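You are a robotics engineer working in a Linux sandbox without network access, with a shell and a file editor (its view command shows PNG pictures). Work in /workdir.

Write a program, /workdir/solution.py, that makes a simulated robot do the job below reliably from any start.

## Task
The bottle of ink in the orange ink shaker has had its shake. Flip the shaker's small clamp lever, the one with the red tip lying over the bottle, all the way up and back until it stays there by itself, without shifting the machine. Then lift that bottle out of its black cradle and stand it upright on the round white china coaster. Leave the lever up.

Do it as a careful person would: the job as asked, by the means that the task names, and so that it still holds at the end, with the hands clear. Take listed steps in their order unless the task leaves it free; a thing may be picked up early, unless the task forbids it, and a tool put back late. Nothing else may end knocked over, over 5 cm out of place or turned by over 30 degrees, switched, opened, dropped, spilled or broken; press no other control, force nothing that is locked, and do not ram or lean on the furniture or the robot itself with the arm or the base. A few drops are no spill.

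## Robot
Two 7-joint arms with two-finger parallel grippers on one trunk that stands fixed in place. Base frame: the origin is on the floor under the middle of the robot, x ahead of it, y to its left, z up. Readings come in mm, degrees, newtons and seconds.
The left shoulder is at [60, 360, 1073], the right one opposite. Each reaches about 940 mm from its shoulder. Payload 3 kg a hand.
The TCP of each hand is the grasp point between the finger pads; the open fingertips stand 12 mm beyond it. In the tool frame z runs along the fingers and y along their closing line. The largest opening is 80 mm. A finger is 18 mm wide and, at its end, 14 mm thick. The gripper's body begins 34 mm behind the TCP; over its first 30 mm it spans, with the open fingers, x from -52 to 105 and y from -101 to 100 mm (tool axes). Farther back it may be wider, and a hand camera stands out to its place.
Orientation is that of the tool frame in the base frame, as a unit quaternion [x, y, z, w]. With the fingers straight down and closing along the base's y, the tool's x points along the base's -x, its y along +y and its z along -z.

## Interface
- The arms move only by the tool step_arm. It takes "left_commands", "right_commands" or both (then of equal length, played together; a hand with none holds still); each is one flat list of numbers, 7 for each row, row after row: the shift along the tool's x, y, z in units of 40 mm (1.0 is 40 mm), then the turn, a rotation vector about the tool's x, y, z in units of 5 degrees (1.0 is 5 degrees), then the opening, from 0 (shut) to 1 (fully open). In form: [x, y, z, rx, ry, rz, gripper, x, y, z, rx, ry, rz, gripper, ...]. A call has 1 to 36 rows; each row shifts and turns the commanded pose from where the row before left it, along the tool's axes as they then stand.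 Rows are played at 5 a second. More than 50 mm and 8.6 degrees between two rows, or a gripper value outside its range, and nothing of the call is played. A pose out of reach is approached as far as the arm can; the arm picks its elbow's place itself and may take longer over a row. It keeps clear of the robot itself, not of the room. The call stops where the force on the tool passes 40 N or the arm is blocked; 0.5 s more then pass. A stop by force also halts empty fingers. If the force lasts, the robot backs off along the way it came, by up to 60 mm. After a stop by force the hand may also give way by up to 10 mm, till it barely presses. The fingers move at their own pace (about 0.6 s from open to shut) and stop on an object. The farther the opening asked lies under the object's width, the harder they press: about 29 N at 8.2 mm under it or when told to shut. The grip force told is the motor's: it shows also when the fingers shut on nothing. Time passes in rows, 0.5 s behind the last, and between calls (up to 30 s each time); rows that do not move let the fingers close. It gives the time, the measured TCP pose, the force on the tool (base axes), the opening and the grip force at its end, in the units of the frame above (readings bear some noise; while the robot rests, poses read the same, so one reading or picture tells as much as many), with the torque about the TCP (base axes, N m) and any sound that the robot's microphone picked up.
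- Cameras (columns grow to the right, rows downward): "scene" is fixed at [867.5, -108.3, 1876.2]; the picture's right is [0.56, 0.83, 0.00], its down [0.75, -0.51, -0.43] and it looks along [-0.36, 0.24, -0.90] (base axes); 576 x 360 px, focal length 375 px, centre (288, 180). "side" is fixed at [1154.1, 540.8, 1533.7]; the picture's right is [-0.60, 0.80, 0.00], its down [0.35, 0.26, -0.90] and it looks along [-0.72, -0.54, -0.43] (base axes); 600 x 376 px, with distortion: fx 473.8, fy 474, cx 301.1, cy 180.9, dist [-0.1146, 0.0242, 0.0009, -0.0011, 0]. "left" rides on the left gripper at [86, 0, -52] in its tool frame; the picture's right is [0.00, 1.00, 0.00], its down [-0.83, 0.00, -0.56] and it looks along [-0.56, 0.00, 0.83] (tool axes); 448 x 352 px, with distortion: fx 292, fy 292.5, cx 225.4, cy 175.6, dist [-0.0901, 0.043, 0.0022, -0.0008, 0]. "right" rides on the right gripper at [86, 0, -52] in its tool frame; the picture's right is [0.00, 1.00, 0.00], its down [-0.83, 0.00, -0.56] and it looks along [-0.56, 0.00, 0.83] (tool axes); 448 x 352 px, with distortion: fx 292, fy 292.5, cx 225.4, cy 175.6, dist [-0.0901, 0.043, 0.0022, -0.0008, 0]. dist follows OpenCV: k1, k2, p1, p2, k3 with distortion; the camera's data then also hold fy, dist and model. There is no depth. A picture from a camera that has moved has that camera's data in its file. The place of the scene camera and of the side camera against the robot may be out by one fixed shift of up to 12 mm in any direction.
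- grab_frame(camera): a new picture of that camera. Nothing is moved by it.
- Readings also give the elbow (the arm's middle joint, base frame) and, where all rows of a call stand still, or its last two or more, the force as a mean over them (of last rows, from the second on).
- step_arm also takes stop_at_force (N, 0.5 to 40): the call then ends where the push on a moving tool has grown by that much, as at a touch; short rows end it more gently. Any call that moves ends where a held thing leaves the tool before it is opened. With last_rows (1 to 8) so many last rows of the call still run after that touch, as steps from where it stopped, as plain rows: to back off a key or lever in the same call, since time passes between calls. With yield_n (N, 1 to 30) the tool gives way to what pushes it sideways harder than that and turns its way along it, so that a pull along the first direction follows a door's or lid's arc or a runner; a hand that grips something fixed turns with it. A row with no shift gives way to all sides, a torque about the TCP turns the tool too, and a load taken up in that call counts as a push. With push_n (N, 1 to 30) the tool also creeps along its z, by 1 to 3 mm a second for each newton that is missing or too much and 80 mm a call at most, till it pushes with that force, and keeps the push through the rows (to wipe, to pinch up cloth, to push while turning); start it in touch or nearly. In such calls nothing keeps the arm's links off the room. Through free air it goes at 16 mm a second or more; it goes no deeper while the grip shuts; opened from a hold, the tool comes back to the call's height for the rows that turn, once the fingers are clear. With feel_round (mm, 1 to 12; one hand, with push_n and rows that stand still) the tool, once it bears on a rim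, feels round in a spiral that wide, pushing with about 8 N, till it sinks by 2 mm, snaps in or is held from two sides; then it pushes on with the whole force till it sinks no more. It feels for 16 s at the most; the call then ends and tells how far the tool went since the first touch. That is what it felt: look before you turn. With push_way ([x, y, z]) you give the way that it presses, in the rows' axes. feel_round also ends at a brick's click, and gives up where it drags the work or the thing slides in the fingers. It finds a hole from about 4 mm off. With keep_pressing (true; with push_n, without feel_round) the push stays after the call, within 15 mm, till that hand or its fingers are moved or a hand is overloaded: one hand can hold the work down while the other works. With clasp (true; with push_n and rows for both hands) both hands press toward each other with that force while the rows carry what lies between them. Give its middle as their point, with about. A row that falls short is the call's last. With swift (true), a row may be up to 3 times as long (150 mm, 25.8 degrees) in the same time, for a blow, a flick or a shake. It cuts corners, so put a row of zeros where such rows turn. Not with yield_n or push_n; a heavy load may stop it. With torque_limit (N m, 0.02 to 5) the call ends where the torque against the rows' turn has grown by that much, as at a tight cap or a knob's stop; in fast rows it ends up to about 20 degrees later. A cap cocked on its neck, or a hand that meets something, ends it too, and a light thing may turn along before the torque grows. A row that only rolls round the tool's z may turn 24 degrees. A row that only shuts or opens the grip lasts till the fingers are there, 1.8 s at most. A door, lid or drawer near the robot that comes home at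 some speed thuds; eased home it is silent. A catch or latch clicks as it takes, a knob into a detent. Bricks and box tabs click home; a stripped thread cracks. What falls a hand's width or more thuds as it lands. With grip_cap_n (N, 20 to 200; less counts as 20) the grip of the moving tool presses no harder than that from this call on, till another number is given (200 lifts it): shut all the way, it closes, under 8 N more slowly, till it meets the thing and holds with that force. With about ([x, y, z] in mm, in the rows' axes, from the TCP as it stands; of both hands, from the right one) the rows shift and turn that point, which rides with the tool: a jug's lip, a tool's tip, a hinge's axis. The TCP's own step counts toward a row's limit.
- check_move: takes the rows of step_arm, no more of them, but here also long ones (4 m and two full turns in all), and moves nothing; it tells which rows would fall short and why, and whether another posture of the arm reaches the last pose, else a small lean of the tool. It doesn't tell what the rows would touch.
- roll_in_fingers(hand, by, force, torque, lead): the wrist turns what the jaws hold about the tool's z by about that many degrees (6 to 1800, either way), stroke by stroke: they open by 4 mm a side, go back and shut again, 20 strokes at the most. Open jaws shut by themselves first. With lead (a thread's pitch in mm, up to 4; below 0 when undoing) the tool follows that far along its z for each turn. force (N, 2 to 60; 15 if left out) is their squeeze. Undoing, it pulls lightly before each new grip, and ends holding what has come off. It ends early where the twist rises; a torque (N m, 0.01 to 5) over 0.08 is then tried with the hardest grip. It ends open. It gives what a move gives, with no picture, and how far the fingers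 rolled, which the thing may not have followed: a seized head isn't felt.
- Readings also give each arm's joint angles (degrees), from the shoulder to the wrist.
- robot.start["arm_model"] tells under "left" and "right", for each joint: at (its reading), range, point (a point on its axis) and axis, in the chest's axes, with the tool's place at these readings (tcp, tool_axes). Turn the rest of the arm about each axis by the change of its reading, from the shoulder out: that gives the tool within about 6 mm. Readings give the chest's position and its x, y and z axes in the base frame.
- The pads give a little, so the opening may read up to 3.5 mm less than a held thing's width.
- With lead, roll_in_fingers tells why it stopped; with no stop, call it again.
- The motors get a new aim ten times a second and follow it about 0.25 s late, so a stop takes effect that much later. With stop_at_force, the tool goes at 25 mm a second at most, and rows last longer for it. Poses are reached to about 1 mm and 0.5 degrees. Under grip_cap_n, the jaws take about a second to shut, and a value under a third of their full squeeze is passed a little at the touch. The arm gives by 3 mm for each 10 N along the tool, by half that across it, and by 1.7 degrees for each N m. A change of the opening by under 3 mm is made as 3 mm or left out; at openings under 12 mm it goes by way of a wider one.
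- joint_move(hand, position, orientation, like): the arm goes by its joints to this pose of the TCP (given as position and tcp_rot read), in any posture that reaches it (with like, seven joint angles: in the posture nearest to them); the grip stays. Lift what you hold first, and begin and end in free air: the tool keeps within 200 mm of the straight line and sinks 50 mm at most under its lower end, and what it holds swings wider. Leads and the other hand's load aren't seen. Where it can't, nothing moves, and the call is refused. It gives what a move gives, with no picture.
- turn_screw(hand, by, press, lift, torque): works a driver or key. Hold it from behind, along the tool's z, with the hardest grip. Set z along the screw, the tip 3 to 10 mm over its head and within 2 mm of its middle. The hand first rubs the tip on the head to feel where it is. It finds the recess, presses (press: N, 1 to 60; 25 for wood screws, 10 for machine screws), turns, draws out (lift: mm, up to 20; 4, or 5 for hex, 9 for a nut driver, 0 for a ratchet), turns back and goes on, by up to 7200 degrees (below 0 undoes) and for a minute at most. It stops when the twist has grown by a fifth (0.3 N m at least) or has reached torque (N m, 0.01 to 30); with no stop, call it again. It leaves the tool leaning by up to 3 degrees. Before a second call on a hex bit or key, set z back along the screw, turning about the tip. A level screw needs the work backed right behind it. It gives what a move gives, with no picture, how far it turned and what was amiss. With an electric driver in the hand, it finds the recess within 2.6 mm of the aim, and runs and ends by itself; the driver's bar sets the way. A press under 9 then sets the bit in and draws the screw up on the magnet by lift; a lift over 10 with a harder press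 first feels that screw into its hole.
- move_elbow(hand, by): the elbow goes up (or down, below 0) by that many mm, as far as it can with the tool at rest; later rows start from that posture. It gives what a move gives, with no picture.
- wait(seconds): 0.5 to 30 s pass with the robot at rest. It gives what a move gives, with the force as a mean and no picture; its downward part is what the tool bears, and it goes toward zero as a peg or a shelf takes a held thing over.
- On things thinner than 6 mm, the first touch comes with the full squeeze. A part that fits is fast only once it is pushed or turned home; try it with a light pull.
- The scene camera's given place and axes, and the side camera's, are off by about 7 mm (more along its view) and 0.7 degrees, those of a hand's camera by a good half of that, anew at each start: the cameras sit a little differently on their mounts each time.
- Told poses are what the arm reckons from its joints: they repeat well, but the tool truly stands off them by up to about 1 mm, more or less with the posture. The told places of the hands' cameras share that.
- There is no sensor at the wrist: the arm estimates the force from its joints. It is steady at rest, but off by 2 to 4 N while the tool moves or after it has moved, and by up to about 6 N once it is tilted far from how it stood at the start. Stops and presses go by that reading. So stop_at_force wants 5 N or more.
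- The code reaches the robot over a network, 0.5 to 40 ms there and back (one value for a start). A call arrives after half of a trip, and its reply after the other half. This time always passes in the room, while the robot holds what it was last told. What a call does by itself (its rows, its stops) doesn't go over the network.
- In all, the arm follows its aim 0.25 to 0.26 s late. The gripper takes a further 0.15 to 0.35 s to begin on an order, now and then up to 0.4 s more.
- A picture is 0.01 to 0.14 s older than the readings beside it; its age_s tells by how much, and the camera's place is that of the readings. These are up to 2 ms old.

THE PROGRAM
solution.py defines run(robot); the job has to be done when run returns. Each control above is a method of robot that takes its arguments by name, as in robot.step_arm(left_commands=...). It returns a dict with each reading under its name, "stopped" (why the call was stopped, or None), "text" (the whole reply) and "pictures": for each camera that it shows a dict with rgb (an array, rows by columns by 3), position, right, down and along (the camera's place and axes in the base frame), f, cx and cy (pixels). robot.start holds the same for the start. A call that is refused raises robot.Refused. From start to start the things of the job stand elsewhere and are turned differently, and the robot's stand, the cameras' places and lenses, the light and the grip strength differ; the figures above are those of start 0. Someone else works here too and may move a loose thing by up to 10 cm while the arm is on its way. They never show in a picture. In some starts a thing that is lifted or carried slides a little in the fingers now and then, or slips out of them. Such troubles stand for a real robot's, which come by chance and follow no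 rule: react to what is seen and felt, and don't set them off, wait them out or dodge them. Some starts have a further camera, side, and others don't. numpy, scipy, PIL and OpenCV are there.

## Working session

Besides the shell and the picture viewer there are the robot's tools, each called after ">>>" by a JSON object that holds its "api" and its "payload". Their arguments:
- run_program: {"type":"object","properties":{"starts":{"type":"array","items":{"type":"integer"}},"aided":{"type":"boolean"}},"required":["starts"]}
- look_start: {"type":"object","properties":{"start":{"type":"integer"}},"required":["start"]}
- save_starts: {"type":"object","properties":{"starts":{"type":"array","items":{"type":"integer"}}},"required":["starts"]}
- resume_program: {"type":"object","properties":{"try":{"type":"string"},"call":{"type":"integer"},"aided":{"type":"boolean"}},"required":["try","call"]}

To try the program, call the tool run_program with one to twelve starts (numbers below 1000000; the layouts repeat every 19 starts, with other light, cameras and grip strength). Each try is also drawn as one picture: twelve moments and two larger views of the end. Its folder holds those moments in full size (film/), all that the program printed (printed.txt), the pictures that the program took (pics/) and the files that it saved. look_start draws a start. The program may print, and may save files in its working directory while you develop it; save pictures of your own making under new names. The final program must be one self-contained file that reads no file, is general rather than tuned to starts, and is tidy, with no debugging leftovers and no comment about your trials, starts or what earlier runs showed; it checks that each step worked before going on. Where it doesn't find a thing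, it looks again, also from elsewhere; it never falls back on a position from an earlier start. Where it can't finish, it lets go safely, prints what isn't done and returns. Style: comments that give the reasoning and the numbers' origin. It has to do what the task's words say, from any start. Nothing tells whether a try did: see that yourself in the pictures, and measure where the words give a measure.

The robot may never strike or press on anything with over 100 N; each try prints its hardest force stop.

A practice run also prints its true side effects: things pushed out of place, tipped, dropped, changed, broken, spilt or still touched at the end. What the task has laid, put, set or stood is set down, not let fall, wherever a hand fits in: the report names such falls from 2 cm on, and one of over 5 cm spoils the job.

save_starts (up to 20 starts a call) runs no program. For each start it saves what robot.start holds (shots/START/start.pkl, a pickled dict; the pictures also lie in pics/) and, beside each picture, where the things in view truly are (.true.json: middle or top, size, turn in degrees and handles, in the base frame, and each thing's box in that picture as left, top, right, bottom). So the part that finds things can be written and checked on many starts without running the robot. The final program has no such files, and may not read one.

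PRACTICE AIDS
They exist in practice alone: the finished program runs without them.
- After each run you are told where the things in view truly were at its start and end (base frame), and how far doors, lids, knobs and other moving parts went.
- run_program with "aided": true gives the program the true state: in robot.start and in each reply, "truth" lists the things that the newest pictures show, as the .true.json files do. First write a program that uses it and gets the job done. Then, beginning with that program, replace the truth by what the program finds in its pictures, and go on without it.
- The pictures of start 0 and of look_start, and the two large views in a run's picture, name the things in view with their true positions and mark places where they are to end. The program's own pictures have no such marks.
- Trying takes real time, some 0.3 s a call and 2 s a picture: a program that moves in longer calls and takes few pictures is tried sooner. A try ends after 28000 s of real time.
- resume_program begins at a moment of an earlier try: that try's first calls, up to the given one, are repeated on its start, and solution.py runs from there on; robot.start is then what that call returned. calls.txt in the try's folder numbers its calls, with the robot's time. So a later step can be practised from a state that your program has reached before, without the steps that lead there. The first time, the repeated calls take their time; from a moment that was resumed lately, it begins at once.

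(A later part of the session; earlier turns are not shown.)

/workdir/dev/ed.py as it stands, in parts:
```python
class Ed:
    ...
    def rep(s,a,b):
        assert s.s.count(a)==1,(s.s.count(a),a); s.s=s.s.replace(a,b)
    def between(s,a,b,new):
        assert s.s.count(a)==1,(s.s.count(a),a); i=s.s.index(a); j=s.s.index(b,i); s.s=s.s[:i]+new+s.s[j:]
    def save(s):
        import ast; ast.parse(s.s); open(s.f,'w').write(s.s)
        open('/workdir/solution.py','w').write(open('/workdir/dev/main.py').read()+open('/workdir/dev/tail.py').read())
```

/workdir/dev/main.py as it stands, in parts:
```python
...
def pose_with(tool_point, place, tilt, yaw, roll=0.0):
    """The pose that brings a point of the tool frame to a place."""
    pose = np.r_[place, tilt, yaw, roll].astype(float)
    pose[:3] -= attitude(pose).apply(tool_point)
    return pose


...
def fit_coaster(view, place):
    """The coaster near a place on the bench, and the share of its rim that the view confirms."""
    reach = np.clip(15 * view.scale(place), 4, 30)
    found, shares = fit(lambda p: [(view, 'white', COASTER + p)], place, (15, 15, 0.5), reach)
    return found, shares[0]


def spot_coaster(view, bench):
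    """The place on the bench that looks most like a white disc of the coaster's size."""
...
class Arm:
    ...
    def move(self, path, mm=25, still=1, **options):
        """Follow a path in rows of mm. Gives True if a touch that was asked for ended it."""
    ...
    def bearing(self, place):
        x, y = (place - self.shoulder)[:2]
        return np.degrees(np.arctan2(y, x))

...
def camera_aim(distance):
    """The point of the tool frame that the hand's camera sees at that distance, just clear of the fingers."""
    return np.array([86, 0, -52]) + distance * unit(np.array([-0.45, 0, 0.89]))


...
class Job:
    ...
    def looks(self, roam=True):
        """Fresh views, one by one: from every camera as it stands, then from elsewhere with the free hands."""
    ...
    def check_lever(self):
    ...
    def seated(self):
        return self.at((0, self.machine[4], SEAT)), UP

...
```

```bash
cd /workdir && sed -n 660,1000p dev/main.py; cat dev/tail.py; cat dev/ed.py
```

```text
            arc = np.linspace(angle, goal, int((goal - angle) / 3) + 2)[1:]
            arm.move([self.under_tip(a) for a in arc], mm=5, still=2)
            angle = goal
            pushes.append(-arm.force @ turn('ZY', [self.machine[3], angle]).apply(UP))
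            # The hinge's friction is even to about 2 N along the arc; the stop adds 3 N a degree.
            if angle >= least and (pushes[-1] > np.median(pushes[:4]) + 4 or pushes[-1] > 33):
                break
        arm.move([self.beside_machine((-8, 7, 12), (-20, 25, 285), 48, 0, 28)], mm=12)
        return angle

    def raise_lever(self):
        self.hold_down()
        if self.travel(self.hand, self.lever_view()) and self.recheck_machine() > 8:
            raise Trouble('the ink shaker has been moved')
        least = LEVER_UP - 2
        for _ in range(3):
            reached = self.push_lever(least)
            angle = self.measure_lever()  # with the finger off it, so it has to stay there by itself
            if angle is not None and angle > LEVER_UP - 3:
                self.machine[5] = LEVER_UP
                self.other.release()
                self.park(self.other)
                return
            if angle is not None and angle > 80:  # the arm's give took up the rest
                least = min(reached + LEVER_UP - angle, 110)
            self.travel(self.hand, self.lever_view())
        raise Trouble('the lever does not stay up')

    def check_lever(self):
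        for arm in (self.hand, self.other):
            self.lead_with(arm)
            place = self.at(HINGE + (0, 0, 50))
            if self.travel(arm, pose_with(camera_aim(300), place, 35, arm.bearing(place) / 2)):
                angle = self.measure_lever()
                if angle is not None and angle > LEVER_UP - 5:
                    return
        raise Trouble('the lever is not seen to be up')

    # ---- finding the coaster and the bottle

    def find_coaster(self, roam=True):
        """Take the coaster's place from the first view that confirms its rim; tell whether one did."""
        for view in self.looks(roam):
            guesses = [spot_coaster(view, self.machine[2])]
            if self.coaster is not None:  # with the bottle on or before it, it doesn't look like a plain disc
                guesses.append(self.coaster)
            place, share = max((fit_coaster(view, guess) for guess in guesses), key=lambda found: found[1])
            if share > 0.62:  # other pale things reach about 0.5
                self.coaster = place
                return True
        return False

    def seated(self):
        return self.at((0, self.machine[4], SEAT)), UP

    def in_cradle(self, bottle):
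        return np.linalg.norm(bottle[0] - self.seated()[0]) < 12

    def on_coaster(self, bottle):
        """Upright, with the whole foot on the coaster's flat."""
        offset = bottle[0] - self.coaster - COASTER_TOP * UP
        return bottle[1][2] > 0.98 and np.linalg.norm(offset[:2]) < 18 and abs(offset[2]) < 5

    def confirm_bottle(self, views, bottle):
        """The resting bottle near where it is expected, or None."""
        if self.in_cradle(bottle):  # the cradle hides the band, and leaves the bottle 4 mm of play
            found, (cap,) = fit_bottle(views, self.seated(), (1.5, 3, 0.3), (0.3, 0.3, 0.3), parts=1)
            return found if cap > 0.5 else None
        found, (cap, band) = fit_bottle(views, bottle, (10, 10, 2), (3, 3, 15))
        return found if cap > 0.45 and band > 0.2 else None  # only the lower half of the wall is red

    def spot_bottle(self, view):
        """The best reading of a red patch as the bottle, standing or lying on the bench or the case; or None."""
        feet, axes = [], []
        for ray, level, axis in itertools.product(view.red_rays(), (0, COASTER_TOP, CASE_TOP, RIM),
                                                  [UP, *drum(1, [0])]):
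            height = self.machine[2] + level + (BAND_TOP / 2 if axis[2] else BOTTLE_RADIUS)
            middle = view.place + ray * (height - view.place[2]) / min(ray[2], -1e-3)
            x, y, _ = np.abs(turn('z', -self.machine[3]).apply(middle - self.machine[:3]))
            on_case = x < 100 and y < 85
            if {0: not on_case, CASE_TOP: x < 125 and y < 110, RIM: max(x, y) < 55,
                    COASTER_TOP: np.linalg.norm((middle - self.coaster)[:2]) < 55}[level]:
                feet.append(middle - axis * BAND_TOP / 2)
                axes.append(axis)
        if not feet:
            return None
        likeness = bottle_likeness(view, np.array(feet), np.array(axes))
        best = np.argmax(likeness)
        return (feet[best], axes[best]) if likeness[best] > 0.2 else None

    def find_bottle(self, expected):
        """Confirm the bottle where it is expected, or else search for it."""
        bottle = self.confirm_bottle([self.hand.look()], expected)
        if bottle is not None:
            return bottle
        for view in self.looks():
            rough = self.spot_bottle(view)
            if rough is not None and (bottle := self.inspect_bottle(rough[0])) is not None:
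                return bottle
        if (bottle := self.inspect_bottle(self.seated()[0])) is not None:
            return bottle
        raise Trouble('the bottle is nowhere to be seen')

    def inspect_bottle(self, place):
        """Look closely at a place from two sides, for the bottle's exact pose; None if it isn't there."""
        arm = min((self.hand, self.other), key=lambda arm: np.linalg.norm(place - arm.shoulder))
        self.lead_with(arm)
        views = []
        for tilt, swing in ((10, 0), (25, 40), (25, -40), (35, 0)):
            pose = pose_with(camera_aim(330), place, tilt, arm.bearing(place) + swing)
            if len(views) < 2 and self.clearance([pose], np.vstack([HAND, FINGERS])) > 15 and self.travel(arm, pose):
                views.append(arm.look())
        for rough in [*map(self.spot_bottle, views), self.seated()] if views else []:
            if rough is not None and (bottle := self.confirm_bottle(views, rough)) is not None:
                return bottle
        return None

    def check_hold(self, arm):
        """Measure how the bottle sits in the fingers now; tell whether it could be made out."""
        if arm.opening < 10:
            arm.load = None
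            return False
        view, (foot, axis), tcp = arm.look(), arm.carried(), arm.pose[:3]
        # Between two flat pads the bottle can only slide along itself and swing about their line.
        swings = Rotation.from_rotvec(np.outer(range(-40, 41, 10), attitude(arm.pose).apply([0, 1, 0])), degrees=True)
        feet = np.vstack([tcp + swings.apply(foot - tcp - slide * axis) for slide in range(-6, 42, 3)])
        axes = np.tile(swings.apply(axis), (16, 1))
        best = np.argmax(bottle_likeness(view, feet, axes))
        fits = [fit_bottle([view], (f, a), 1 + 6 * np.abs(a), (3, 3, 3), pivot=(tcp - f) @ a)
                for f, a in ((foot, axis), (feet[best], axes[best]))]
        bottle, (cap, band) = max(fits, key=lambda found: found[1].sum())
        if cap > 0.5 or band > 0.22:
            arm.load = arm.to_tool(bottle)
            return True
        return False

    # ---- carrying the bottle

    def ranked(self, poses, ways, natural):
        """Poses whose way leaves the hand room, the roomy ones that point as the arm does first."""
        rated = [(self.clearance(ways(pose)), pose) for pose in poses if self.clearance([pose], FINGERS) > 0.5]
        rated = [(min(room, 20) - 0.15 * abs(pose[4] - natural), pose) for room, pose in rated if room > 6]
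        return [pose for _, pose in sorted(rated, key=lambda item: -item[0])]

    def lifted(self, pose):
        return at_height(pose, max(self.machine[2] + CARRY_HEIGHT, pose[2]))

    def grasps(self, arm, bottle):
        foot, axis = bottle
        if axis[2] > 0.7:
            natural = arm.bearing(foot)
            poses = [np.r_[foot + GRIP_HEIGHT * axis, LEAN, yaw, 0]
                     for yaw in self.machine[3] + np.arange(-180, 180, 10) if abs(yaw - natural) < 100]
        else:
            # A fallen bottle is taken from above, the camera toward its cap, and is stood up
            # by a quarter turn of the hand that brings the camera on top.
            natural = arm.bearing(foot) - 90 * arm.side
            heading = np.degrees(np.arctan2(-axis[1], -axis[0]))
            tilt = 20 - np.degrees(np.arcsin(axis[2]))
            poses = [np.r_[foot + 40 * axis + 2 * UP, tilt, heading + wind, 0] for wind in (-360, 0, 360)]
        return self.ranked(poses, lambda pose: [backed(pose, STAND_OFF), pose, self.lifted(pose)], natural)

    def placing(self, load, target, yaw):
        """The pose that stands the held bottle's foot on a target, as upright as the bench leaves room for."""
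        foot, axis = load
        return pose_with(foot, target, min(np.degrees(np.arctan2(-axis[0], -axis[2])), LEAN + 5), yaw)

    def plan_placing(self, arm, load, before):
        """A pose on the coaster that the arm reaches at the end of the path before, or None."""
        target = self.coaster + COASTER_TOP * UP
        natural = arm.bearing(target) - (180 * arm.side if self.placing(load, target, 0)[3] < 0 else 0)

        def way(pose):
            return [self.lifted(before[-1]), self.lifted(pose), pose, backed(pose, STAND_OFF)]

        poses = [self.placing(load, target, natural + swing) for swing in range(-90, 91, 10)]
        return next((pose for pose in self.ranked(poses, way, natural)[:8] if arm.reaches(before + way(pose))), None)

    def plan(self, bottle):
        """Lead with an arm that can both take the bottle and stand it on the coaster; give its grasp."""
        for arm in (self.hand, self.other):
            self.lead_with(arm)
            for grasp in self.grasps(arm, bottle)[:3]:
                path = self.route(arm.aim, backed(grasp, STAND_OFF)) + [grasp]
                frame = attitude(grasp).inv()
                load = frame.apply(bottle[0] - grasp[:3]), frame.apply(bottle[1])
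                if arm.reaches(path) and self.plan_placing(arm, load, path) is not None:
                    return grasp
        raise Trouble('neither hand has the room and reach to bring the bottle to the coaster')

    def take(self, bottle, fussy):
        """Grasp and lift the bottle; tell whether it is well held. If not, the hand ends empty and backed off."""
        grasp = self.plan(bottle)
        arm = self.hand
        arm.gap = OPEN
        self.travel(arm, backed(grasp, STAND_OFF))
        seen = self.confirm_bottle([arm.look()], bottle)
        if seen is None:
            return False
        grasp = shifted(grasp, seen[0] - bottle[0] + 44 * (seen[1] - bottle[1]))
        arm.move([backed(grasp, 50)], mm=15, still=0)
        if not arm.move([grasp], mm=5, stop_at_force=10):
            arm.grip(0)
        if abs(arm.opening - 2 * BOTTLE_RADIUS) > 4:
            self.let_go(arm)
            return False
        arm.load, self.source = arm.to_tool(seen), grasp
        foot, axis = arm.load
        arm.move([self.lifted(grasp)], mm=8)
        # After a slide of 6 mm a third of the pads has left the bottle's straight wall.
        firm = self.check_hold(arm) and np.linalg.norm(arm.load[0] - foot) < 6 and arm.load[1] @ axis > 0.985
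        if arm.load is not None and arm.pose[2] > self.lifted(grasp)[2] - 5 and (firm or not fussy):
            return True
        self.put_back(arm)
        return False

    def let_go(self, arm):
        arm.grip(OPEN)
        arm.load = None
        arm.move([backed(arm.aim, STAND_OFF)], mm=15)

    def put_back(self, arm):
        """Lower the bottle where it was taken, till it rests there, and let go."""
        if arm.load is not None:
            if np.linalg.norm((arm.aim - self.source)[:2]) > 10:
                arm.move([self.lifted(arm.aim), self.lifted(self.source)], mm=15)
            arm.move([at_height(arm.aim, self.source[2] - 3)], mm=2.5, still=0, stop_at_force=6)
        self.let_go(arm)

    def deliver(self):
        """Stand the held bottle on the coaster; give where it should be now, for whatever reason."""
        arm = self.hand
        for _ in range(4):
            last_seen = arm.carried()
            place = self.plan_placing(arm, arm.load, [arm.aim])
            if place is None:
                break
            arm.move([self.lifted(arm.aim), self.lifted(place)], mm=15)
            if arm.opening > 10:
                self.check_hold(arm)
            if arm.load is not None and arm.opening > 10 and self.land(arm, place[4]):
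                last_seen = arm.carried()[0], UP
                self.let_go(arm)
                return last_seen
            if arm.opening < 10:
                arm.load, arm.gap = None, OPEN
                arm.move([self.lifted(arm.aim)])
                return last_seen
            arm.move([self.lifted(arm.aim)], mm=15)
            if not self.find_coaster():
                break
        self.put_back(arm)
        return self.source[:3] - GRIP_HEIGHT * UP, UP

    def land(self, arm, yaw):
        """From above the coaster, lower the bottle till it rests on it; tell whether it does."""
        def place(height):
            return self.placing(arm.load, self.coaster + (COASTER_TOP + height) * UP, yaw)

        # With the foot 28 mm up, the camera sees the coaster's whole rim below the bottle.
        aimed = self.coaster
        arm.move([place(28)], mm=5, stop_at_force=10)
        self.check_hold(arm)
        if arm.load is None or not self.find_coaster(roam=False) or np.linalg.norm(self.coaster - aimed) > 15:
            return False
        arm.move([place(12)], mm=4, still=0, stop_at_force=10)
        if arm.opening < 10 or not arm.move([place(-8)], mm=1.5, still=0, stop_at_force=6):
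            return False
        # A touch alone may be the hand's on something else: the foot has to be seen down as well.
        self.check_hold(arm)
        if arm.load is None:
            return False
        self.find_coaster(roam=False)
        foot, axis = arm.carried()
        return axis[2] > 0.95 and self.on_coaster((foot, UP))

    def move_bottle(self):
        if not self.find_coaster():
            raise Trouble('the coaster is nowhere to be seen')
        expected = self.seated()
        if self.travel(self.hand, backed(np.r_[expected[0] + GRIP_HEIGHT * UP, LEAN, self.machine[3], 0], STAND_OFF)):
            self.recheck_machine()
            expected = self.seated()
        for attempt in range(7):
            bottle = self.find_bottle(expected)
            if self.find_coaster(roam=attempt == 0) and self.on_coaster(bottle):
                return
            if attempt < 6:
                expected = self.deliver() if self.take(bottle, fussy=attempt < 3) else bottle
        raise Trouble('the bottle does not stand on the coaster')

    def withdraw(self):
        """Set down what is held, stop pressing, and take both hands clear."""
        for arm in (self.hand, self.other):
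            try:
                if arm.load is not None:
                    self.put_back(arm)
                arm.release()
                self.park(arm)
            except (Trouble, self.robot.Refused) as trouble:
                print(f'The {arm.name} hand stays where it is: {trouble}')


def run(robot):
    job = Job(robot)
    todo = [('find the ink shaker', job.find_machine),
            ('raise the clamp lever', job.raise_lever),
            ('stand the bottle on the coaster', job.move_bottle),
            ('see that the lever is still up', job.check_lever)]
    try:
        while todo:
            todo[0][1]()
            del todo[0]
        print('The lever is up and the bottle stands on the coaster.')
    except (Trouble, robot.Refused) as trouble:
        print(f'Not done: {"; ".join(name for name, _ in todo)} ({trouble}).')
    job.withdraw()


# ======== development logging only
import builtins, time as _time
np.set_printoptions(precision=1, suppress=True, linewidth=220)
_LOG = open('log.txt', 'w')
def log(*a): builtins.print(*a, file=_LOG, flush=True)
_T = {}
class _Spy:
    def __init__(s, robot): s._r = robot; s.start = robot.start; s.Refused = robot.Refused; s.n = 0; s.see(robot.start)
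    def see(s, r):
        for t in r.get('truth') or []: _T[t['name']] = t
    def __getattr__(s, name):
        def call(**kw):
            r = getattr(s._r, name)(**kw); s.n += 1; s.see(r)
            if name == 'check_move':
                if 'would fall' in r['text']: log(s.n, '   check', r['text'][:170])
            elif name == 'grab_frame': log(s.n, '   pic', kw['camera'])
            else:
                h = 'left' if 'left_commands' in kw or kw.get('hand') == 'left' else 'right'
                b = _T.get('red ink bottle'); tr = ''
                if b: tr = 'B %s t%s L%s' % (np.array(b['centre']) - (r[h + '_position'] if 10 < r[h + '_opening'] < 45 else 0), b['tilt'], _T.get('ink shaker clamp', {}).get('now'))
                log(s.n, 't%.1f' % r['t'], h[0], len(kw.get(h + '_commands', [])) // 7, np.array(r[h + '_position']), 'F', np.array(r.get(h + '_mean force', r[h + '_force'])), 'o', r[h + '_opening'], tr, (r['stopped'] or '')[:75], 'SHORT' if 'out of reach' in r['text'] else '', [l for l in r['text'].split('\n') if 'sound' in l or 'heard' in l] or '')
            return r
        return call
def _short(v):
    if isinstance(v, (tuple, list)): return '(' + ', '.join(_short(x) for x in v) + ')'
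    if isinstance(v, np.ndarray): return np.array2string(v, precision=2)
    if isinstance(v, float): return '%.2f' % v
    return str(v)
def _wrap(owner, name, extra=None):
    f = owner[name] if isinstance(owner, dict) else getattr(owner, name)
    def g(*a, **k):
        r = f(*a, **k); log('  >', name, _short(r), _short(extra(*a)) if extra else ''); return r
    if isinstance(owner, dict): owner[name] = g
    else: setattr(owner, name, g)
_fit = fit
def fit(*a, **k):
    r = _fit(*a, **k); _T['shares'] = r[1]; return r
_wrap(globals(), 'spot_machine'); _wrap(globals(), 'fit_bottle'); _wrap(globals(), 'fit_coaster')
_wrap(Job, 'survey', lambda s, arm, *a: (s.machine, arm.mount, _T['shares']))
_wrap(Job, 'recheck_machine', lambda s: (s.machine, _T['shares']))
_wrap(Job, 'measure_lever', lambda s: _T['shares'])
_wrap(Job, 'check_hold', lambda s, arm: arm.load)
for _n in ('plan', 'plan_placing', 'push_lever', 'take', 'land', 'deliver', 'find_bottle', 'spot_bottle', 'put_back'): _wrap(Job, _n)
_run = run
def run(robot):
    _run(_Spy(robot))
class Ed:
    def __init__(s,f='/workdir/dev/main.py'): s.f=f; s.s=open(f).read()
    def rep(s,a,b):
        assert s.s.count(a)==1,(s.s.count(a),a); s.s=s.s.replace(a,b)
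    def between(s,a,b,new):
        assert s.s.count(a)==1,(s.s.count(a),a); i=s.s.index(a); j=s.s.index(b,i); s.s=s.s[:i]+new+s.s[j:]
    def save(s):
        import ast; ast.parse(s.s); open(s.f,'w').write(s.s)
        open('/workdir/solution.py','w').write(open('/workdir/dev/main.py').read()+open('/workdir/dev/tail.py').read())
```

```bash
cd /workdir && cat > /tmp/e1.py <<'EOF'
import sys; sys.path.insert(0,'dev')
from ed import Ed
e=Ed()
e.between("        for view in self.looks(roam):\n            guesses = [spot_coaster", "    def seated(self):", '''        for view in self.looks(roam):
            # Other pale things confirm up to 0.55 of a rim, so a new place needs far more. At
            # the known place less will do: there the bottle may hide a part of the rim.
            guesses = [(spot_coaster(view, self.machine[2]), 0.75), (self.coaster, 0.55)]
            for guess, needed in guesses[:1 if self.coaster is None else 2]:
                place, share = fit_coaster(view, guess)
                if share > needed:
                    self.coaster = place
                    return True
        return False

''')
e.rep("for room, pose in rated if room > 6]","for room, pose in rated if room > 4]")
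e.save()
EOF
python3 /tmp/e1.py && ls runs | tail -5
```

```text
009_start6
009_start7
009_start9
010_start19
010_start36
```

>>> {"api": "run_program", "payload": {"starts": [36,6,3,1], "aided": true}}

```text
start 36: the program ran to its end; ended at 152 s after 119 calls; force stops 0; side effects: none; picture: runs/011_start36/film.png
truly, at the start (base frame, mm): ink shaker clamp middle [768.0, 80.0, 1065.0], turned to -2.5 degrees (shut -100.0, open 0.0); red ink bottle middle [786.0, 80.0, 1014.0], turned 90.0 degrees; china coaster middle [748.0, -78.0, 884.0], turned 103.0 degrees
truly, at the end (base frame, mm): ink shaker clamp middle [836.0, 80.0, 1120.0], turned to -100.0 degrees (shut -100.0, open 0.0); red ink bottle middle [751.0, -76.0, 929.0], turned 124.0 degrees; china coaster middle [748.0, -78.0, 884.0], turned 103.0 degrees
truly, parts that move: ink shaker clamp turns from -100 (shut) to 0 (open) degrees: -2.5 at the start, -100 to -2.5 on the way, -100 at the end; ink shaker cradle slides from -6 (shut) to 6 (open) mm: -0 at the start, -0.2 to 0.3 on the way, -0 at the end; ink shaker power switch turns from 0 (shut) to 90 (open) degrees: 0 at the start, 0 to 0 on the way, 0 at the end; inking bench left drawer slides from 0 (shut) to 360 (open) mm: 0 at the start, 0 to 0 on the way, 0 at the end; blue brayer roller turns from 0 (shut) to 360 (open) degrees: -0.6 at the start, -0.6 to -0.6 on the way, -0.6 at the end; red brayer roller turns from 0 (shut) to 360 (open) degrees: -0.6 at the start, -0.6 to -0.6 on the way, -0.6 at the end
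The lever is up and the bottle stands on the coaster.

start 6: the program ran to its end; ended at 111 s after 81 calls; force stops 0; side effects: none; picture: runs/011_start6/film.png
truly, at the start (base frame, mm): ink shaker clamp middle [718.0, 130.0, 1065.0], turned to -2.5 degrees (shut -100.0, open 0.0); red ink bottle middle [736.0, 130.0, 1014.0], turned 90.0 degrees; china coaster middle [591.0, -107.0, 884.0], turned 65.0 degrees
truly, at the end (base frame, mm): ink shaker clamp middle [786.0, 130.0, 1120.0], turned to -100.0 degrees (shut -100.0, open 0.0); red ink bottle middle [590.0, -107.0, 929.0], turned 49.0 degrees; china coaster middle [591.0, -107.0, 884.0], turned 65.0 degrees
truly, parts that move: ink shaker clamp turns from -100 (shut) to 0 (open) degrees: -2.5 at the start, -100 to -2.5 on the way, -100 at the end; ink shaker cradle slides from -6 (shut) to 6 (open) mm: -0 at the start, -0 to 0.3 on the way, -0 at the end; ink shaker power switch turns from 0 (shut) to 90 (open) degrees: 0 at the start, 0 to 0 on the way, 0 at the end; inking bench left drawer slides from 0 (shut) to 360 (open) mm: 0 at the start, 0 to 0 on the way, 0 at the end; blue brayer roller turns from 0 (shut) to 360 (open) degrees: -0.6 at the start, -0.6 to -0.6 on the way, -0.6 at the end; red brayer roller turns from 0 (shut) to 360 (open) degrees: -0.6 at the start, -0.6 to -0.6 on the way, -0.6 at the end
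The lever is up and the bottle stands on the coaster.

start 3: the program ran to its end; ended at 110 s after 82 calls; force stops 0; side effects: none; picture: runs/011_start3/film.png
truly, at the start (base frame, mm): ink shaker clamp middle [718.0, 80.0, 1065.0], turned to -2.5 degrees (shut -100.0, open 0.0); red ink bottle middle [736.0, 80.0, 1014.0], turned 90.0 degrees; china coaster middle [662.0, -106.0, 884.0], turned 78.0 degrees
truly, at the end (base frame, mm): ink shaker clamp middle [785.0, 80.0, 1120.0], turned to -100.0 degrees (shut -100.0, open 0.0); red ink bottle middle [661.0, -105.0, 929.0], turned 103.0 degrees; china coaster middle [662.0, -106.0, 884.0], turned 78.0 degrees
truly, parts that move: ink shaker clamp turns from -100 (shut) to 0 (open) degrees: -2.5 at the start, -100 to -2.5 on the way, -100 at the end; ink shaker cradle slides from -6 (shut) to 6 (open) mm: -0 at the start, -0.1 to 0.2 on the way, -0 at the end; ink shaker power switch turns from 0 (shut) to 90 (open) degrees: 0 at the start, 0 to 0 on the way, 0 at the end; inking bench left drawer slides from 0 (shut) to 360 (open) mm: 0 at the start, 0 to 0 on the way, 0 at the end; blue brayer roller turns from 0 (shut) to 360 (open) degrees: -0.6 at the start, -0.6 to -0.6 on the way, -0.6 at the end; red brayer roller turns from 0 (shut) to 360 (open) degrees: -0.6 at the start, -0.6 to -0.6 on the way, -0.6 at the end
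The lever is up and the bottle stands on the coaster.

start 1: the program ran to its end; ended at 133 s after 96 calls; force stops 0; side effects: none; picture: runs/011_start1/film.png
truly, at the start (base frame, mm): ink shaker clamp middle [718.0, 130.0, 1065.0], turned to -2.5 degrees (shut -100.0, open 0.0); red ink bottle middle [736.0, 130.0, 1014.0], turned 90.0 degrees; china coaster middle [568.0, -285.0, 884.0], turned 2.0 degrees
truly, at the end (base frame, mm): ink shaker clamp middle [786.0, 130.0, 1120.0], turned to -100.0 degrees (shut -100.0, open 0.0); red ink bottle middle [567.0, -286.0, 929.0], turned 39.0 degrees; china coaster middle [568.0, -285.0, 884.0], turned 2.0 degrees
truly, parts that move: ink shaker clamp turns from -100 (shut) to 0 (open) degrees: -2.5 at the start, -100 to -2.5 on the way, -100 at the end; ink shaker cradle slides from -6 (shut) to 6 (open) mm: -0 at the start, -0.3 to -0 on the way, 0 at the end; ink shaker power switch turns from 0 (shut) to 90 (open) degrees: 0 at the start, 0 to 0 on the way, 0 at the end; inking bench left drawer slides from 0 (shut) to 360 (open) mm: 0 at the start, 0 to 0 on the way, 0 at the end; blue brayer roller turns from 0 (shut) to 360 (open) degrees: -0.6 at the start, -0.6 to -0.6 on the way, -0.6 at the end; red brayer roller turns from 0 (shut) to 360 (open) degrees: -0.6 at the start, -0.6 to -0.6 on the way, -0.6 at the end
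The lever is up and the bottle stands on the coaster.
```

```bash
cd /workdir && sed -n '/push_lever/,$p' runs/011_start36/log.txt | cut -c1-210
```

```text
  > push_lever 105.50 
41    pic left
  > measure_lever 99.38 [1.]
42 t62.7 r 6 [ 724.8   28.2 1017.7] F [-2.9 -2.1 -1.7] o 0.0 B [ 786.   80. 1014.] t0 L-100.0   
44 t68.8 r 28 [ 430.8 -398.8 1281.5] F [-0.4 -0.1 -1.1] o 0.0 B [ 786.   80. 1014.] t0 L-100.0   
45    pic left
  > fit_coaster ([1038.94   78.34  880.66], 0.42) 
46    pic right
  > fit_coaster ([750.28 -77.98 880.65], 1.00) 
48 t72.3 l 10 [ 722.9   80.1 1110.7] F [-0.  -1.4 -1.8] o 0.0 B [ 786.   80. 1014.] t0 L-100.0   
49    pic left
  > recheck_machine 0.79 ([787.    79.11 880.71   0.41   0.67  99.99], [0.53 0.72 0.53])
50    pic left
  > fit_bottle (([788.56  79.29 973.87], [ 0. -0.  1.]), [0.94]) 
  > find_bottle ([788.56  79.29 973.87], [ 0. -0.  1.]) 
51    pic left
  > fit_coaster ([984.22  79.4  880.71], 0.54) 
  > fit_coaster ([748.36 -80.56 880.65], 0.33) 
52    pic right
  > fit_coaster ([750.18 -77.78 880.71], 1.00) 
  > plan_placing [750.18 -77.78 936.71  35.04  37.61   0.  ] 
  > plan [ 788.6    79.29 1021.87   35.      0.41    0.  ] 
56 t73.6 l 2 [ 724.9   79.  1110.5] F [-0.5 -0.9 -0.9] o 69.9 B [ 786.   80. 1014.] t0 L-100.0   
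57    pic left
  > fit_bottle (([788.15  80.11 973.86], [0. 0. 1.]), [0.93]) 
58 t75.0 l 4 [ 758.2   80.2 1062. ] F [-0.1 -0.8  1.3] o 69.9 B [ 786.   80. 1014.] t0 L-100.0   
59 t77.9 l 12 [ 786.7   80.  1020.9] F [-1.1 -0.6 -0.8] o 69.9 B [ 786.   80. 1014.] t0 L-100.0   
60 t79.7 l 1 [ 786.6   80.  1020.8] F [-0.9 -0.5 -0.8] o 36.7 B [-0.6  0.  -6.8] t0 L-100.0   
61 t81.3 l 11 [ 786.3   79.6 1062.4] F [-1.1 -0.6 -2.6] o 26.8 B [ -3.3   1.4 -48.4] t0 L-100.0 stopped in row 6 (left hand): the held thing left the tool; the commanded p  
62    pic left
  > fit_bottle (([ 787.85   79.71 1015.46], [0. 0. 1.]), [0. 0.]) 
  > fit_bottle (([781.01  80.98 975.4 ], [ 0.07 -0.    1.  ]), [0.97 0.05]) 
  > check_hold True ([54.12  1.56 68.32], [-0.63 -0.01 -0.78])
63 t82.6 l 18 [ 786.    79.3 1062.3] F [-0.2  1.1 -0.8] o 20.5 B [ -3.    0.7 -48.3] t1 L-100.0 stopped in row 3 (left hand): the force on the tool changed by as much as w  
64 t83.7 l 1 [ 786.    79.3 1062.2] F [-0.2  0.9 -1.2] o 69.7 B [ 783.   80. 1014.] t0 L-100.0   
65 t86.0 l 9 [ 723.4   79.1 1152.3] F [-0.6  0.7 -3.7] o 69.7 B [ 783.   80. 1014.] t0 L-100.0   
  > put_back None 
  > take False 
66    pic left
  > fit_bottle (([785.19  80.04 973.62], [-0.  0.  1.]), [0.99]) 
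  > find_bottle ([785.19  80.04 973.62], [-0.  0.  1.]) 
67    pic left
  > fit_coaster ([927.66  80.97 880.7 ], 0.35) 
  > fit_coaster ([750.18 -77.78 880.71], 0.00) 
68    pic right
  > fit_coaster ([750.23 -77.69 880.71], 1.00) 
70    check left hand would fall short: row 7, 8, 9 (row 7: the arm is stretched; short by 21.0 mm and 6.0 degrees; no clear posture reaches the last pose from here; it does with the
  > plan_placing [750.23 -77.68 936.71  34.94  37.62   0.  ] 
  > plan [ 785.14   80.04 1021.62   35.      0.41    0.  ] 
73 t87.9 l 5 [ 722.2   79.6 1111.7] F [ 0.3 -1.5 -0.7] o 69.7 B [ 783.   80. 1014.] t0 L-100.0   
74    pic left
  > fit_bottle (([786.18  80.24 973.68], [-0.  0.  1.]), [0.94]) 
75 t89.5 l 5 [ 757.9   80.8 1063. ] F [-0.5  0.5 -0.3] o 69.7 B [ 783.   80. 1014.] t0 L-100.0   
76 t92.3 l 11 [ 786.5   80.3 1022.8] F [-0.5  0.4  1.5] o 69.7 B [ 784.   80. 1014.] t0 L-100.0   
77 t93.9 l 1 [ 786.2   80.3 1022.7] F [-0.2  0.5  1.4] o 36.9 B [-3.2 -0.3 -8.7] t0 L-100.0   
78 t96.6 l 11 [ 785.8   80.5 1096.1] F [ 0.  -1.3 -4.1] o 21.1 B [ -0.8  -0.5 -37.1] t0 L-100.0   
79    pic left
  > fit_bottle (([ 785.86   78.93 1047.79], [-0.    0.05  1.  ]), [0.12 0.  ]) 
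  > fit_bottle (([ 785.18   79.96 1021.15], [0.01 0.01 1.  ]), [0.65 0.3 ]) 
  > check_hold True ([43.41 -0.26 61.1 ], [-0.58  0.   -0.82])
80 t101.5 l 31 [ 785.6   80.4 1050.6] F [-1.6 -0.4 -0.8] o 21.1 B [ -0.6  -0.4 -36.6] t0 L-100.0 stopped in row 21 (left hand): the force on the tool changed by as much as   
81 t103.0 l 1 [ 785.5   80.4 1050.5] F [-1.5 -0.5 -1.2] o 70.2 B [ 785.   80. 1014.] t0 L-100.0   
82 t105.4 l 9 [ 722.6   79.7 1140.3] F [ 0.4  1.2 -0.9] o 70.2 B [ 785.   80. 1014.] t0 L-100.0   
  > put_back None 
  > take False 
83    pic left
  > fit_bottle (([787.01  79.98 973.74], [-0.  0.  1.]), [0.94]) 
  > find_bottle ([787.01  79.98 973.74], [-0.  0.  1.]) 
84    pic left
  > fit_coaster ([942.66  81.41 880.71], 0.39) 
  > fit_coaster ([750.23 -77.69 880.71], 0.00) 
85    pic right
  > fit_coaster ([750.12 -77.87 880.71], 1.00) 
  > plan_placing [750.12 -77.87 936.71  34.99  37.61   0.  ] 
  > plan [ 787.     79.98 1021.74   35.      0.41    0.  ] 
89 t106.8 l 3 [ 724.1   79.5 1111.6] F [-0.6 -1.  -1.3] o 70.2 B [ 785.   80. 1014.] t0 L-100.0   
90    pic left
  > fit_bottle (([788.05  80.54 973.84], [0. 0. 1.]), [0.95]) 
91 t108.4 l 5 [ 759.5   80.2 1063.4] F [-0.8 -1.  -1.6] o 70.2 B [ 785.   80. 1014.] t0 L-100.0   
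92 t111.2 l 11 [ 787.7   80.2 1022.3] F [-1.4  0.   0.1] o 70.2 B [ 786.   80. 1014.] t0 L-100.0   
93 t112.8 l 1 [ 788.1   80.3 1022.2] F [-1.   0.1 -0.3] o 36.9 B [-2.1 -0.3 -8.2] t0 L-100.0   
94 t115.5 l 11 [ 787.8   81.  1095.6] F [-1.8 -0.8 -2.4] o 36.9 B [-1.8  0.  -8.6] t0 L-100.0   
95    pic left
  > fit_bottle (([ 786.95   80.35 1048.97], [0.01 0.01 1.  ]), [0.03 0.5 ]) 
  > fit_bottle (([ 794.74   81.06 1049.75], [-0.26 -0.01  0.96]), [0.   0.35]) 
  > check_hold True ([27.47 -0.77 37.69], [-0.59  0.02 -0.81])
  > take True 
  > plan_placing [749.8  -77.14 935.35  35.85  37.61   0.  ] 
97 t119.1 l 13 [ 749.2  -77.8 1095.4] F [-2.2  0.4 -2.6] o 36.4 B [-1.2 -1.2 -8.4] t1 L-100.0   
98    pic left
  > fit_bottle (([ 749.9   -77.7  1048.12], [-0.01 -0.01  1.  ]), [0.05 0.44]) 
  > fit_bottle (([ 749.87  -77.7  1048.14], [-0.01 -0.01  1.  ]), [0.05 0.45]) 
  > check_hold True ([27.33 -0.56 38.55], [-0.58  0.01 -0.82])
99 t125.3 l 28 [750.8 -76.6 962.9] F [-1.   0.8 -0.2] o 36.4 B [-0.8 -0.4 -8.9] t0 L-100.0   
100    pic left
  > fit_bottle (([750.82 -76.95 916.28], [0. 0. 1.]), [0.07 0.5 ]) 
  > fit_bottle (([750.82 -76.95 916.29], [-0.  0.  1.]), [0.07 0.5 ]) 
  > check_hold True ([27.13 -0.4  37.91], [-0.58  0.   -0.81])
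101    pic left
  > fit_coaster ([750.14 -76.53 881.04], 0.79) 
102 t127.1 l 5 [751.3 -75.3 946.2] F [-0.3 -0.2 -1. ] o 36.4 B [-1.3 -0.7 -8.2] t0 L-100.0   
103 t129.8 l 14 [751.6 -75.5 937.6] F [-1.5 -0.7 -1.5] o 36.4 B [-0.6 -0.5 -8.6] t0 L-100.0 stopped in row 11 (left hand): the force on the tool changed by as much as   
104    pic left
  > fit_bottle (([751.45 -75.36 891.06], [-0. -0.  1.]), [0.05 0.47]) 
  > fit_bottle (([751.42 -75.37 891.08], [-0. -0.  1.]), [0.05 0.46]) 
  > check_hold True ([26.95  0.09 37.94], [-0.58  0.   -0.82])
105    pic left
  > fit_coaster ([922.73  59.63 880.89], 0.12) 
  > fit_coaster ([749.53 -76.97 881.28], 0.71) 
  > land True 
106 t131.0 l 1 [751.5 -75.4 937.5] F [-1.8  0.8 -0.7] o 69.4 B [751. -76. 929.] t0 L-100.0   
107 t133.4 l 9 [ 700.1 -114.5 1026.9] F [-0.8  0.4 -1.4] o 69.4 B [751. -76. 929.] t0 L-100.0   
  > deliver ([751.45 -75.36 891.06], [0. 0. 1.]) 
108    pic left
  > fit_bottle (([750.34 -77.37 890.67], [-0.  0.  1.]), [0.66 0.47]) 
  > find_bottle ([750.34 -77.37 890.67], [-0.  0.  1.]) 
109    pic left
  > fit_coaster ([1015.64  289.27  880.79], 0.24) 
  > fit_coaster ([748.87 -78.08 881.22], 0.82) 
111 t137.5 l 17 [ 662.5  107.7 1262. ] F [-0.9 -0.4 -1.4] o 69.4 B [751. -76. 929.] t0 L-100.0   
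112    pic left
  > measure_lever 94.68 [1.]
114 t141.9 l 19 [ 426.7  398.4 1279.4] F [-0.4  0.3 -0.8] o 69.4 B [751. -76. 929.] t0 L-100.0   
116 t147.1 r 23 [ 668.9   37.7 1262.6] F [-1.1 -0.1 -0.8] o 0.0 B [751. -76. 929.] t0 L-100.0   
117    pic right
  > measure_lever 99.83 [1.]
119 t152.3 r 23 [ 430.4 -399.5 1281.5] F [-1.   0.  -0.6] o 0.0 B [751. -76. 929.] t0 L-100.0   
```

View /workdir/runs/011_start36/film.png

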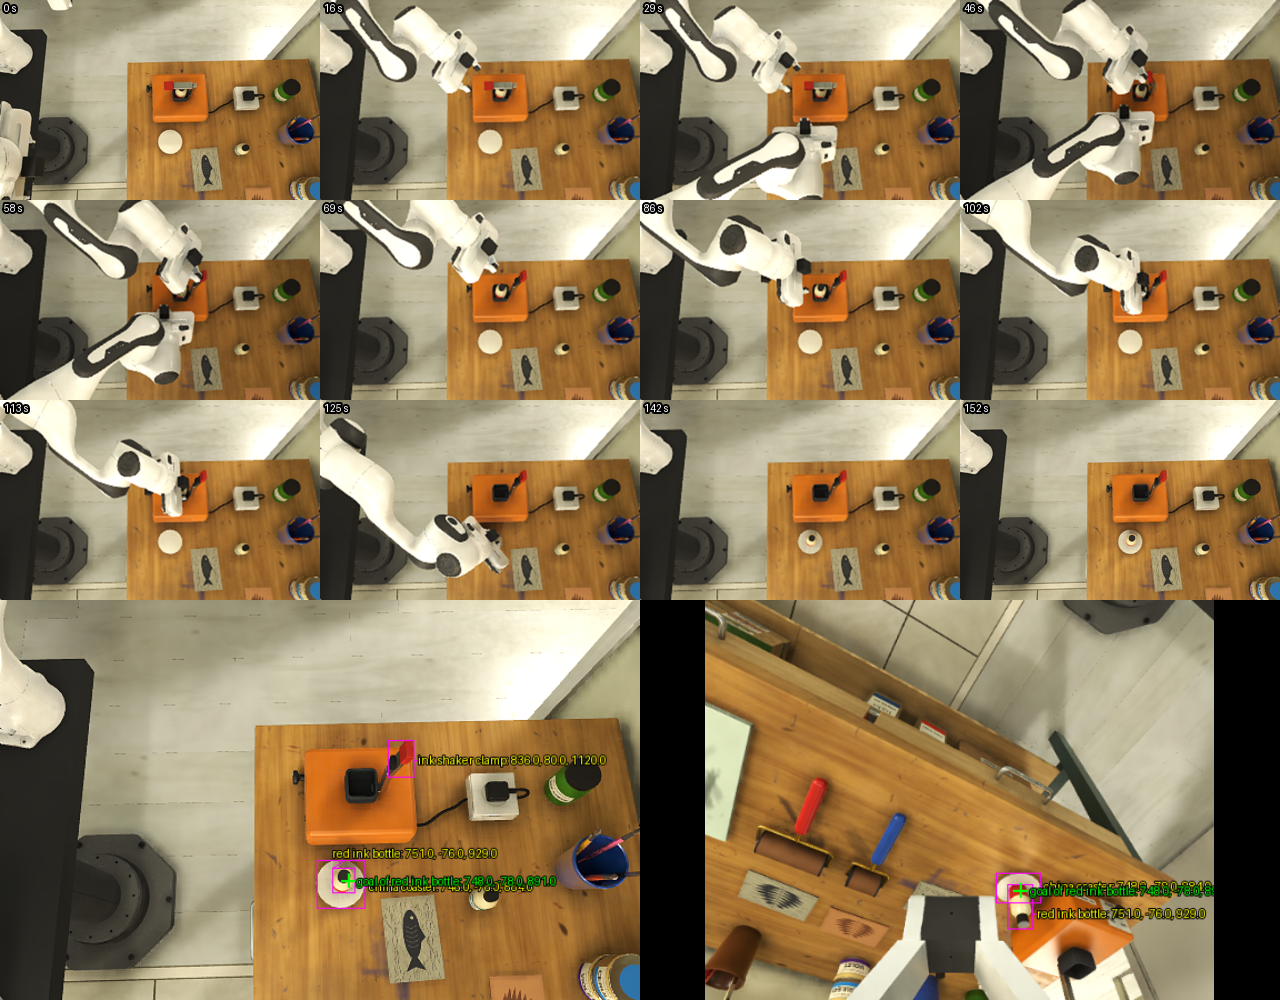

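```bash
cd /workdir && sed -n '/push_lever/,$p' runs/011_start1/log.txt | cut -c1-190 | grep -v "pic "; grep -h measure_lever runs/011_*/log.txt
```

```text
  > push_lever 106.75 
  > measure_lever 100.84 [1.]
43 t65.6 r 6 [ 673.9   77.7 1018.2] F [-0.3  3.2 -2.5] o 0.0 B [ 736.  130. 1014.] t0 L-100.0   
45 t71.9 r 29 [ 431.  -400.9 1280.1] F [-0.3  0.  -0.5] o 0.0 B [ 736.  130. 1014.] t0 L-100.0   
  > fit_coaster ([995.23 129.71 879.74], 0.45) 
  > fit_coaster ([ 568.64 -283.5   879.73], 1.00) 
49 t75.2 l 10 [ 673.   131.4 1110.4] F [ 0.8 -0.  -0.1] o 0.0 B [ 736.  130. 1014.] t0 L-100.0   
  > recheck_machine 0.55 ([735.55 130.78 879.76  -0.18   0.22 100.  ], [0.62 0.7  0.03])
  > fit_bottle (([735.93 130.99 972.8 ], [0. 0. 1.]), [0.75]) 
  > find_bottle ([735.93 130.99 972.8 ], [0. 0. 1.]) 
  > fit_coaster ([933.08 131.62 879.76], 0.53) 
  > fit_coaster ([ 568.64 -283.5   879.73], 0.00) 
  > fit_coaster ([ 568.57 -283.54  879.76], 1.00) 
  > plan_placing [ 568.57 -283.54  935.76   35.01  -51.68    0.  ] 
  > plan [ 735.93  130.99 1020.8    35.     -0.18    0.  ] 
  > fit_bottle (([735.88 131.03 972.8 ], [0. 0. 1.]), [0.71]) 
57 t76.9 l 4 [ 707.   131.6 1061.1] F [ 0.2 -0.2 -0.6] o 69.4 B [ 736.  130. 1014.] t0 L-100.0   
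58 t79.6 l 11 [ 734.8  131.8 1020.1] F [ 0.2  0.1 -0.2] o 69.4 B [ 736.  130. 1014.] t0 L-100.0   
59 t80.9 l 1 [ 734.8  131.9 1020.2] F [ 0.2  0.1 -0.3] o 36.3 B [ 1.2 -0.9 -6.2] t0 L-100.0   
60 t83.6 l 11 [ 734.6  131.8 1094.1] F [ 1.9  0.4 -2.1] o 35.9 B [  0.4  -0.8 -23.1] t0 L-100.0   
  > fit_bottle (([ 734.79  132.23 1046.82], [ 0.02 -0.03  1.  ]), [0.   0.12]) 
  > fit_bottle (([ 734.88  131.95 1029.13], [0.01 0.01 1.  ]), [0.55 0.47]) 
  > check_hold True ([36.85  0.15 53.51], [-0.58  0.01 -0.81])
62 t89.4 l 31 [ 734.7  131.7 1036.9] F [0.1 0.8 1.3] o 35.9 B [  0.3  -0.7 -22.9] t0 L-100.0 stopped in row 26 (left hand): the force on the tool changed by as much as   
63 t90.5 l 1 [ 734.7  131.7 1036.9] F [0.2 0.7 1.2] o 69.8 B [ 735.  131. 1014.] t0 L-100.0   
64 t92.8 l 9 [ 671.7  131.5 1127.5] F [ 1.  -0.9 -1.8] o 69.8 B [ 735.  131. 1014.] t0 L-100.0   
  > put_back None 
  > take False 
  > fit_bottle (([735.05 131.76 972.73], [-0.  0.  1.]), [0.88]) 
  > find_bottle ([735.05 131.76 972.73], [-0.  0.  1.]) 
  > fit_coaster ([907.55 132.83 879.76], 0.42) 
  > fit_coaster ([ 568.57 -283.54  879.76], 0.00) 
  > fit_coaster ([ 568.61 -283.57  879.76], 1.00) 
  > plan_placing [ 568.62 -283.56  935.76   34.98  -51.68    0.  ] 
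  > plan [ 735.03  131.76 1020.73   35.     -0.18    0.  ] 
71 t93.9 l 2 [ 671.8  132.1 1110.8] F [0.5 0.6 0. ] o 69.8 B [ 735.  131. 1014.] t0 L-100.0   
  > fit_bottle (([735.73 131.88 972.81], [-0.  0.  1.]), [0.85]) 
73 t95.4 l 5 [ 706.5  131.5 1061.5] F [-0.5  0.  -0.6] o 69.8 B [ 735.  131. 1014.] t0 L-100.0   
74 t98.3 l 12 [ 735.5  131.9 1021.3] F [ 0.4 -0.2  0.6] o 69.8 B [ 735.  131. 1014.] t0 L-100.0   
75 t99.6 l 1 [ 735.6  131.9 1021.3] F [ 0.6 -0.3  0.6] o 36.3 B [-0.6 -0.9 -7.3] t0 L-100.0   
76 t102.3 l 11 [ 734.9  131.6 1095.3] F [ 1.6  0.6 -1.8] o 36.3 B [ 0.1 -0.6 -7.3] t0 L-100.0   
  > fit_bottle (([ 734.21  132.19 1046.43], [0.01 0.   1.  ]), [0.  0.5]) 
  > fit_bottle (([ 734.19  132.2  1046.43], [0.01 0.   1.  ]), [0.  0.5]) 
  > check_hold True ([28.71  0.68 39.55], [-0.59 -0.   -0.81])
  > take True 
  > plan_placing [ 568.13 -284.05  936.63   35.89  -51.68    0.  ] 
79 t109.3 l 32 [ 566.5 -284.  1095.1] F [0.7 2.5 1.8] o 36.3 B [-0.5  0.  -7.1] t1 L-100.0   
  > fit_bottle (([ 566.79 -283.52 1046.26], [0. 0. 1.]), [0.   0.49]) 
  > fit_bottle (([ 566.8  -283.53 1046.27], [0. 0. 1.]), [0.   0.49]) 
  > check_hold True ([28.76  0.57 39.48], [-0.59  0.   -0.81])
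81 t115.5 l 28 [ 567.8 -284.1  965.8] F [-0.5 -1.   1.4] o 36.3 B [ 0.2 -0.9 -6.8] t1 L-100.0   
  > fit_bottle (([ 568.19 -283.51  917.11], [0. 0. 1.]), [0.   0.49]) 
  > fit_bottle (([ 568.19 -283.51  917.12], [0. 0. 1.]), [0.   0.49]) 
  > check_hold True ([28.69  0.72 39.34], [-0.59  0.   -0.81])
  > fit_coaster ([ 567.88 -283.14  879.72], 0.99) 
84 t117.1 l 5 [ 567.1 -283.8  949.1] F [ 0.7 -0.6  2.2] o 36.3 B [-0.1 -0.2 -7.1] t1 L-100.0   
85 t120.3 l 14 [ 567.2 -284.6  936.3] F [-0.2 -0.1  2.1] o 36.3 B [-0.2 -0.4 -7.3] t1 L-100.0 stopped in row 14 (left hand): the force on the tool changed by as much as   
  > fit_bottle (([ 567.39 -284.24  887.5 ], [0. 0. 1.]), [0.  0.5]) 
  > fit_bottle (([ 567.95 -284.88  888.34], [-0.03  0.04  1.  ]), [0.   0.49]) 
  > check_hold True ([28.72  0.42 39.46], [-0.59  0.   -0.81])
  > fit_coaster ([ 987.33 -433.41  879.78], 0.16) 
  > fit_coaster ([ 566.58 -282.1   879.84], 0.72) 
  > land True 
88 t121.7 l 1 [ 567.2 -284.6  936.3] F [-0.1 -0.2  2.1] o 70.2 B [ 567. -286.  929.] t0 L-100.0   
89 t124.0 l 9 [ 527.3 -233.8 1025.4] F [ 1.5 -0.2  2.1] o 70.2 B [ 567. -286.  929.] t0 L-100.0   
  > deliver ([ 567.39 -284.24  887.5 ], [0. 0. 1.]) 
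  > fit_bottle (([ 566.91 -283.94  887.65], [ 0.01 -0.    1.  ]), [0.89 0.47]) 
  > find_bottle ([ 566.91 -283.94  887.65], [ 0.01 -0.    1.  ]) 
  > fit_coaster ([ 652.9  -637.49  879.85], 0.39) 
  > fit_coaster ([ 567.73 -283.4   879.85], 0.84) 
93 t129.4 l 24 [ 613.7  156.  1261.7] F [-0.3 -1.4 -0.4] o 70.2 B [ 567. -286.  929.] t0 L-100.0   
  > measure_lever 97.99 [1.]
96 t133.1 l 16 [ 431.6  400.7 1280.3] F [0.8 1.4 0.8] o 70.2 B [ 567. -286.  929.] t0 L-100.0   
  > measure_lever 100.84 [1.]
  > measure_lever 97.99 [1.]
  > measure_lever 100.59 [1.]
  > measure_lever 97.29 [0.99]
  > measure_lever 99.38 [1.]
  > measure_lever 94.68 [1.]
  > measure_lever 99.83 [1.]
  > measure_lever 100.72 [1.]
  > measure_lever 97.66 [0.99]
```

```bash
cd /workdir && cat > /tmp/e2.py <<'EOF'
import sys; sys.path.insert(0,'dev')
from ed import Ed
e=Ed()
e.rep("not arm.move([place(-8)], mm=1.5","not arm.move([place(-16)], mm=1.5")
e.rep('''    def check_lever(self):
        for arm''','''    def check_lever(self):
        """Look from above, across the way that the tip would have gone."""
        for arm''')
e.rep("pose_with(camera_aim(300), place, 35, arm.bearing(place) / 2)","pose_with(camera_aim(260), place, 5, arm.bearing(place) / 2)")
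e.save()
EOF
python3 /tmp/e2.py
```

```text
(no output)
```

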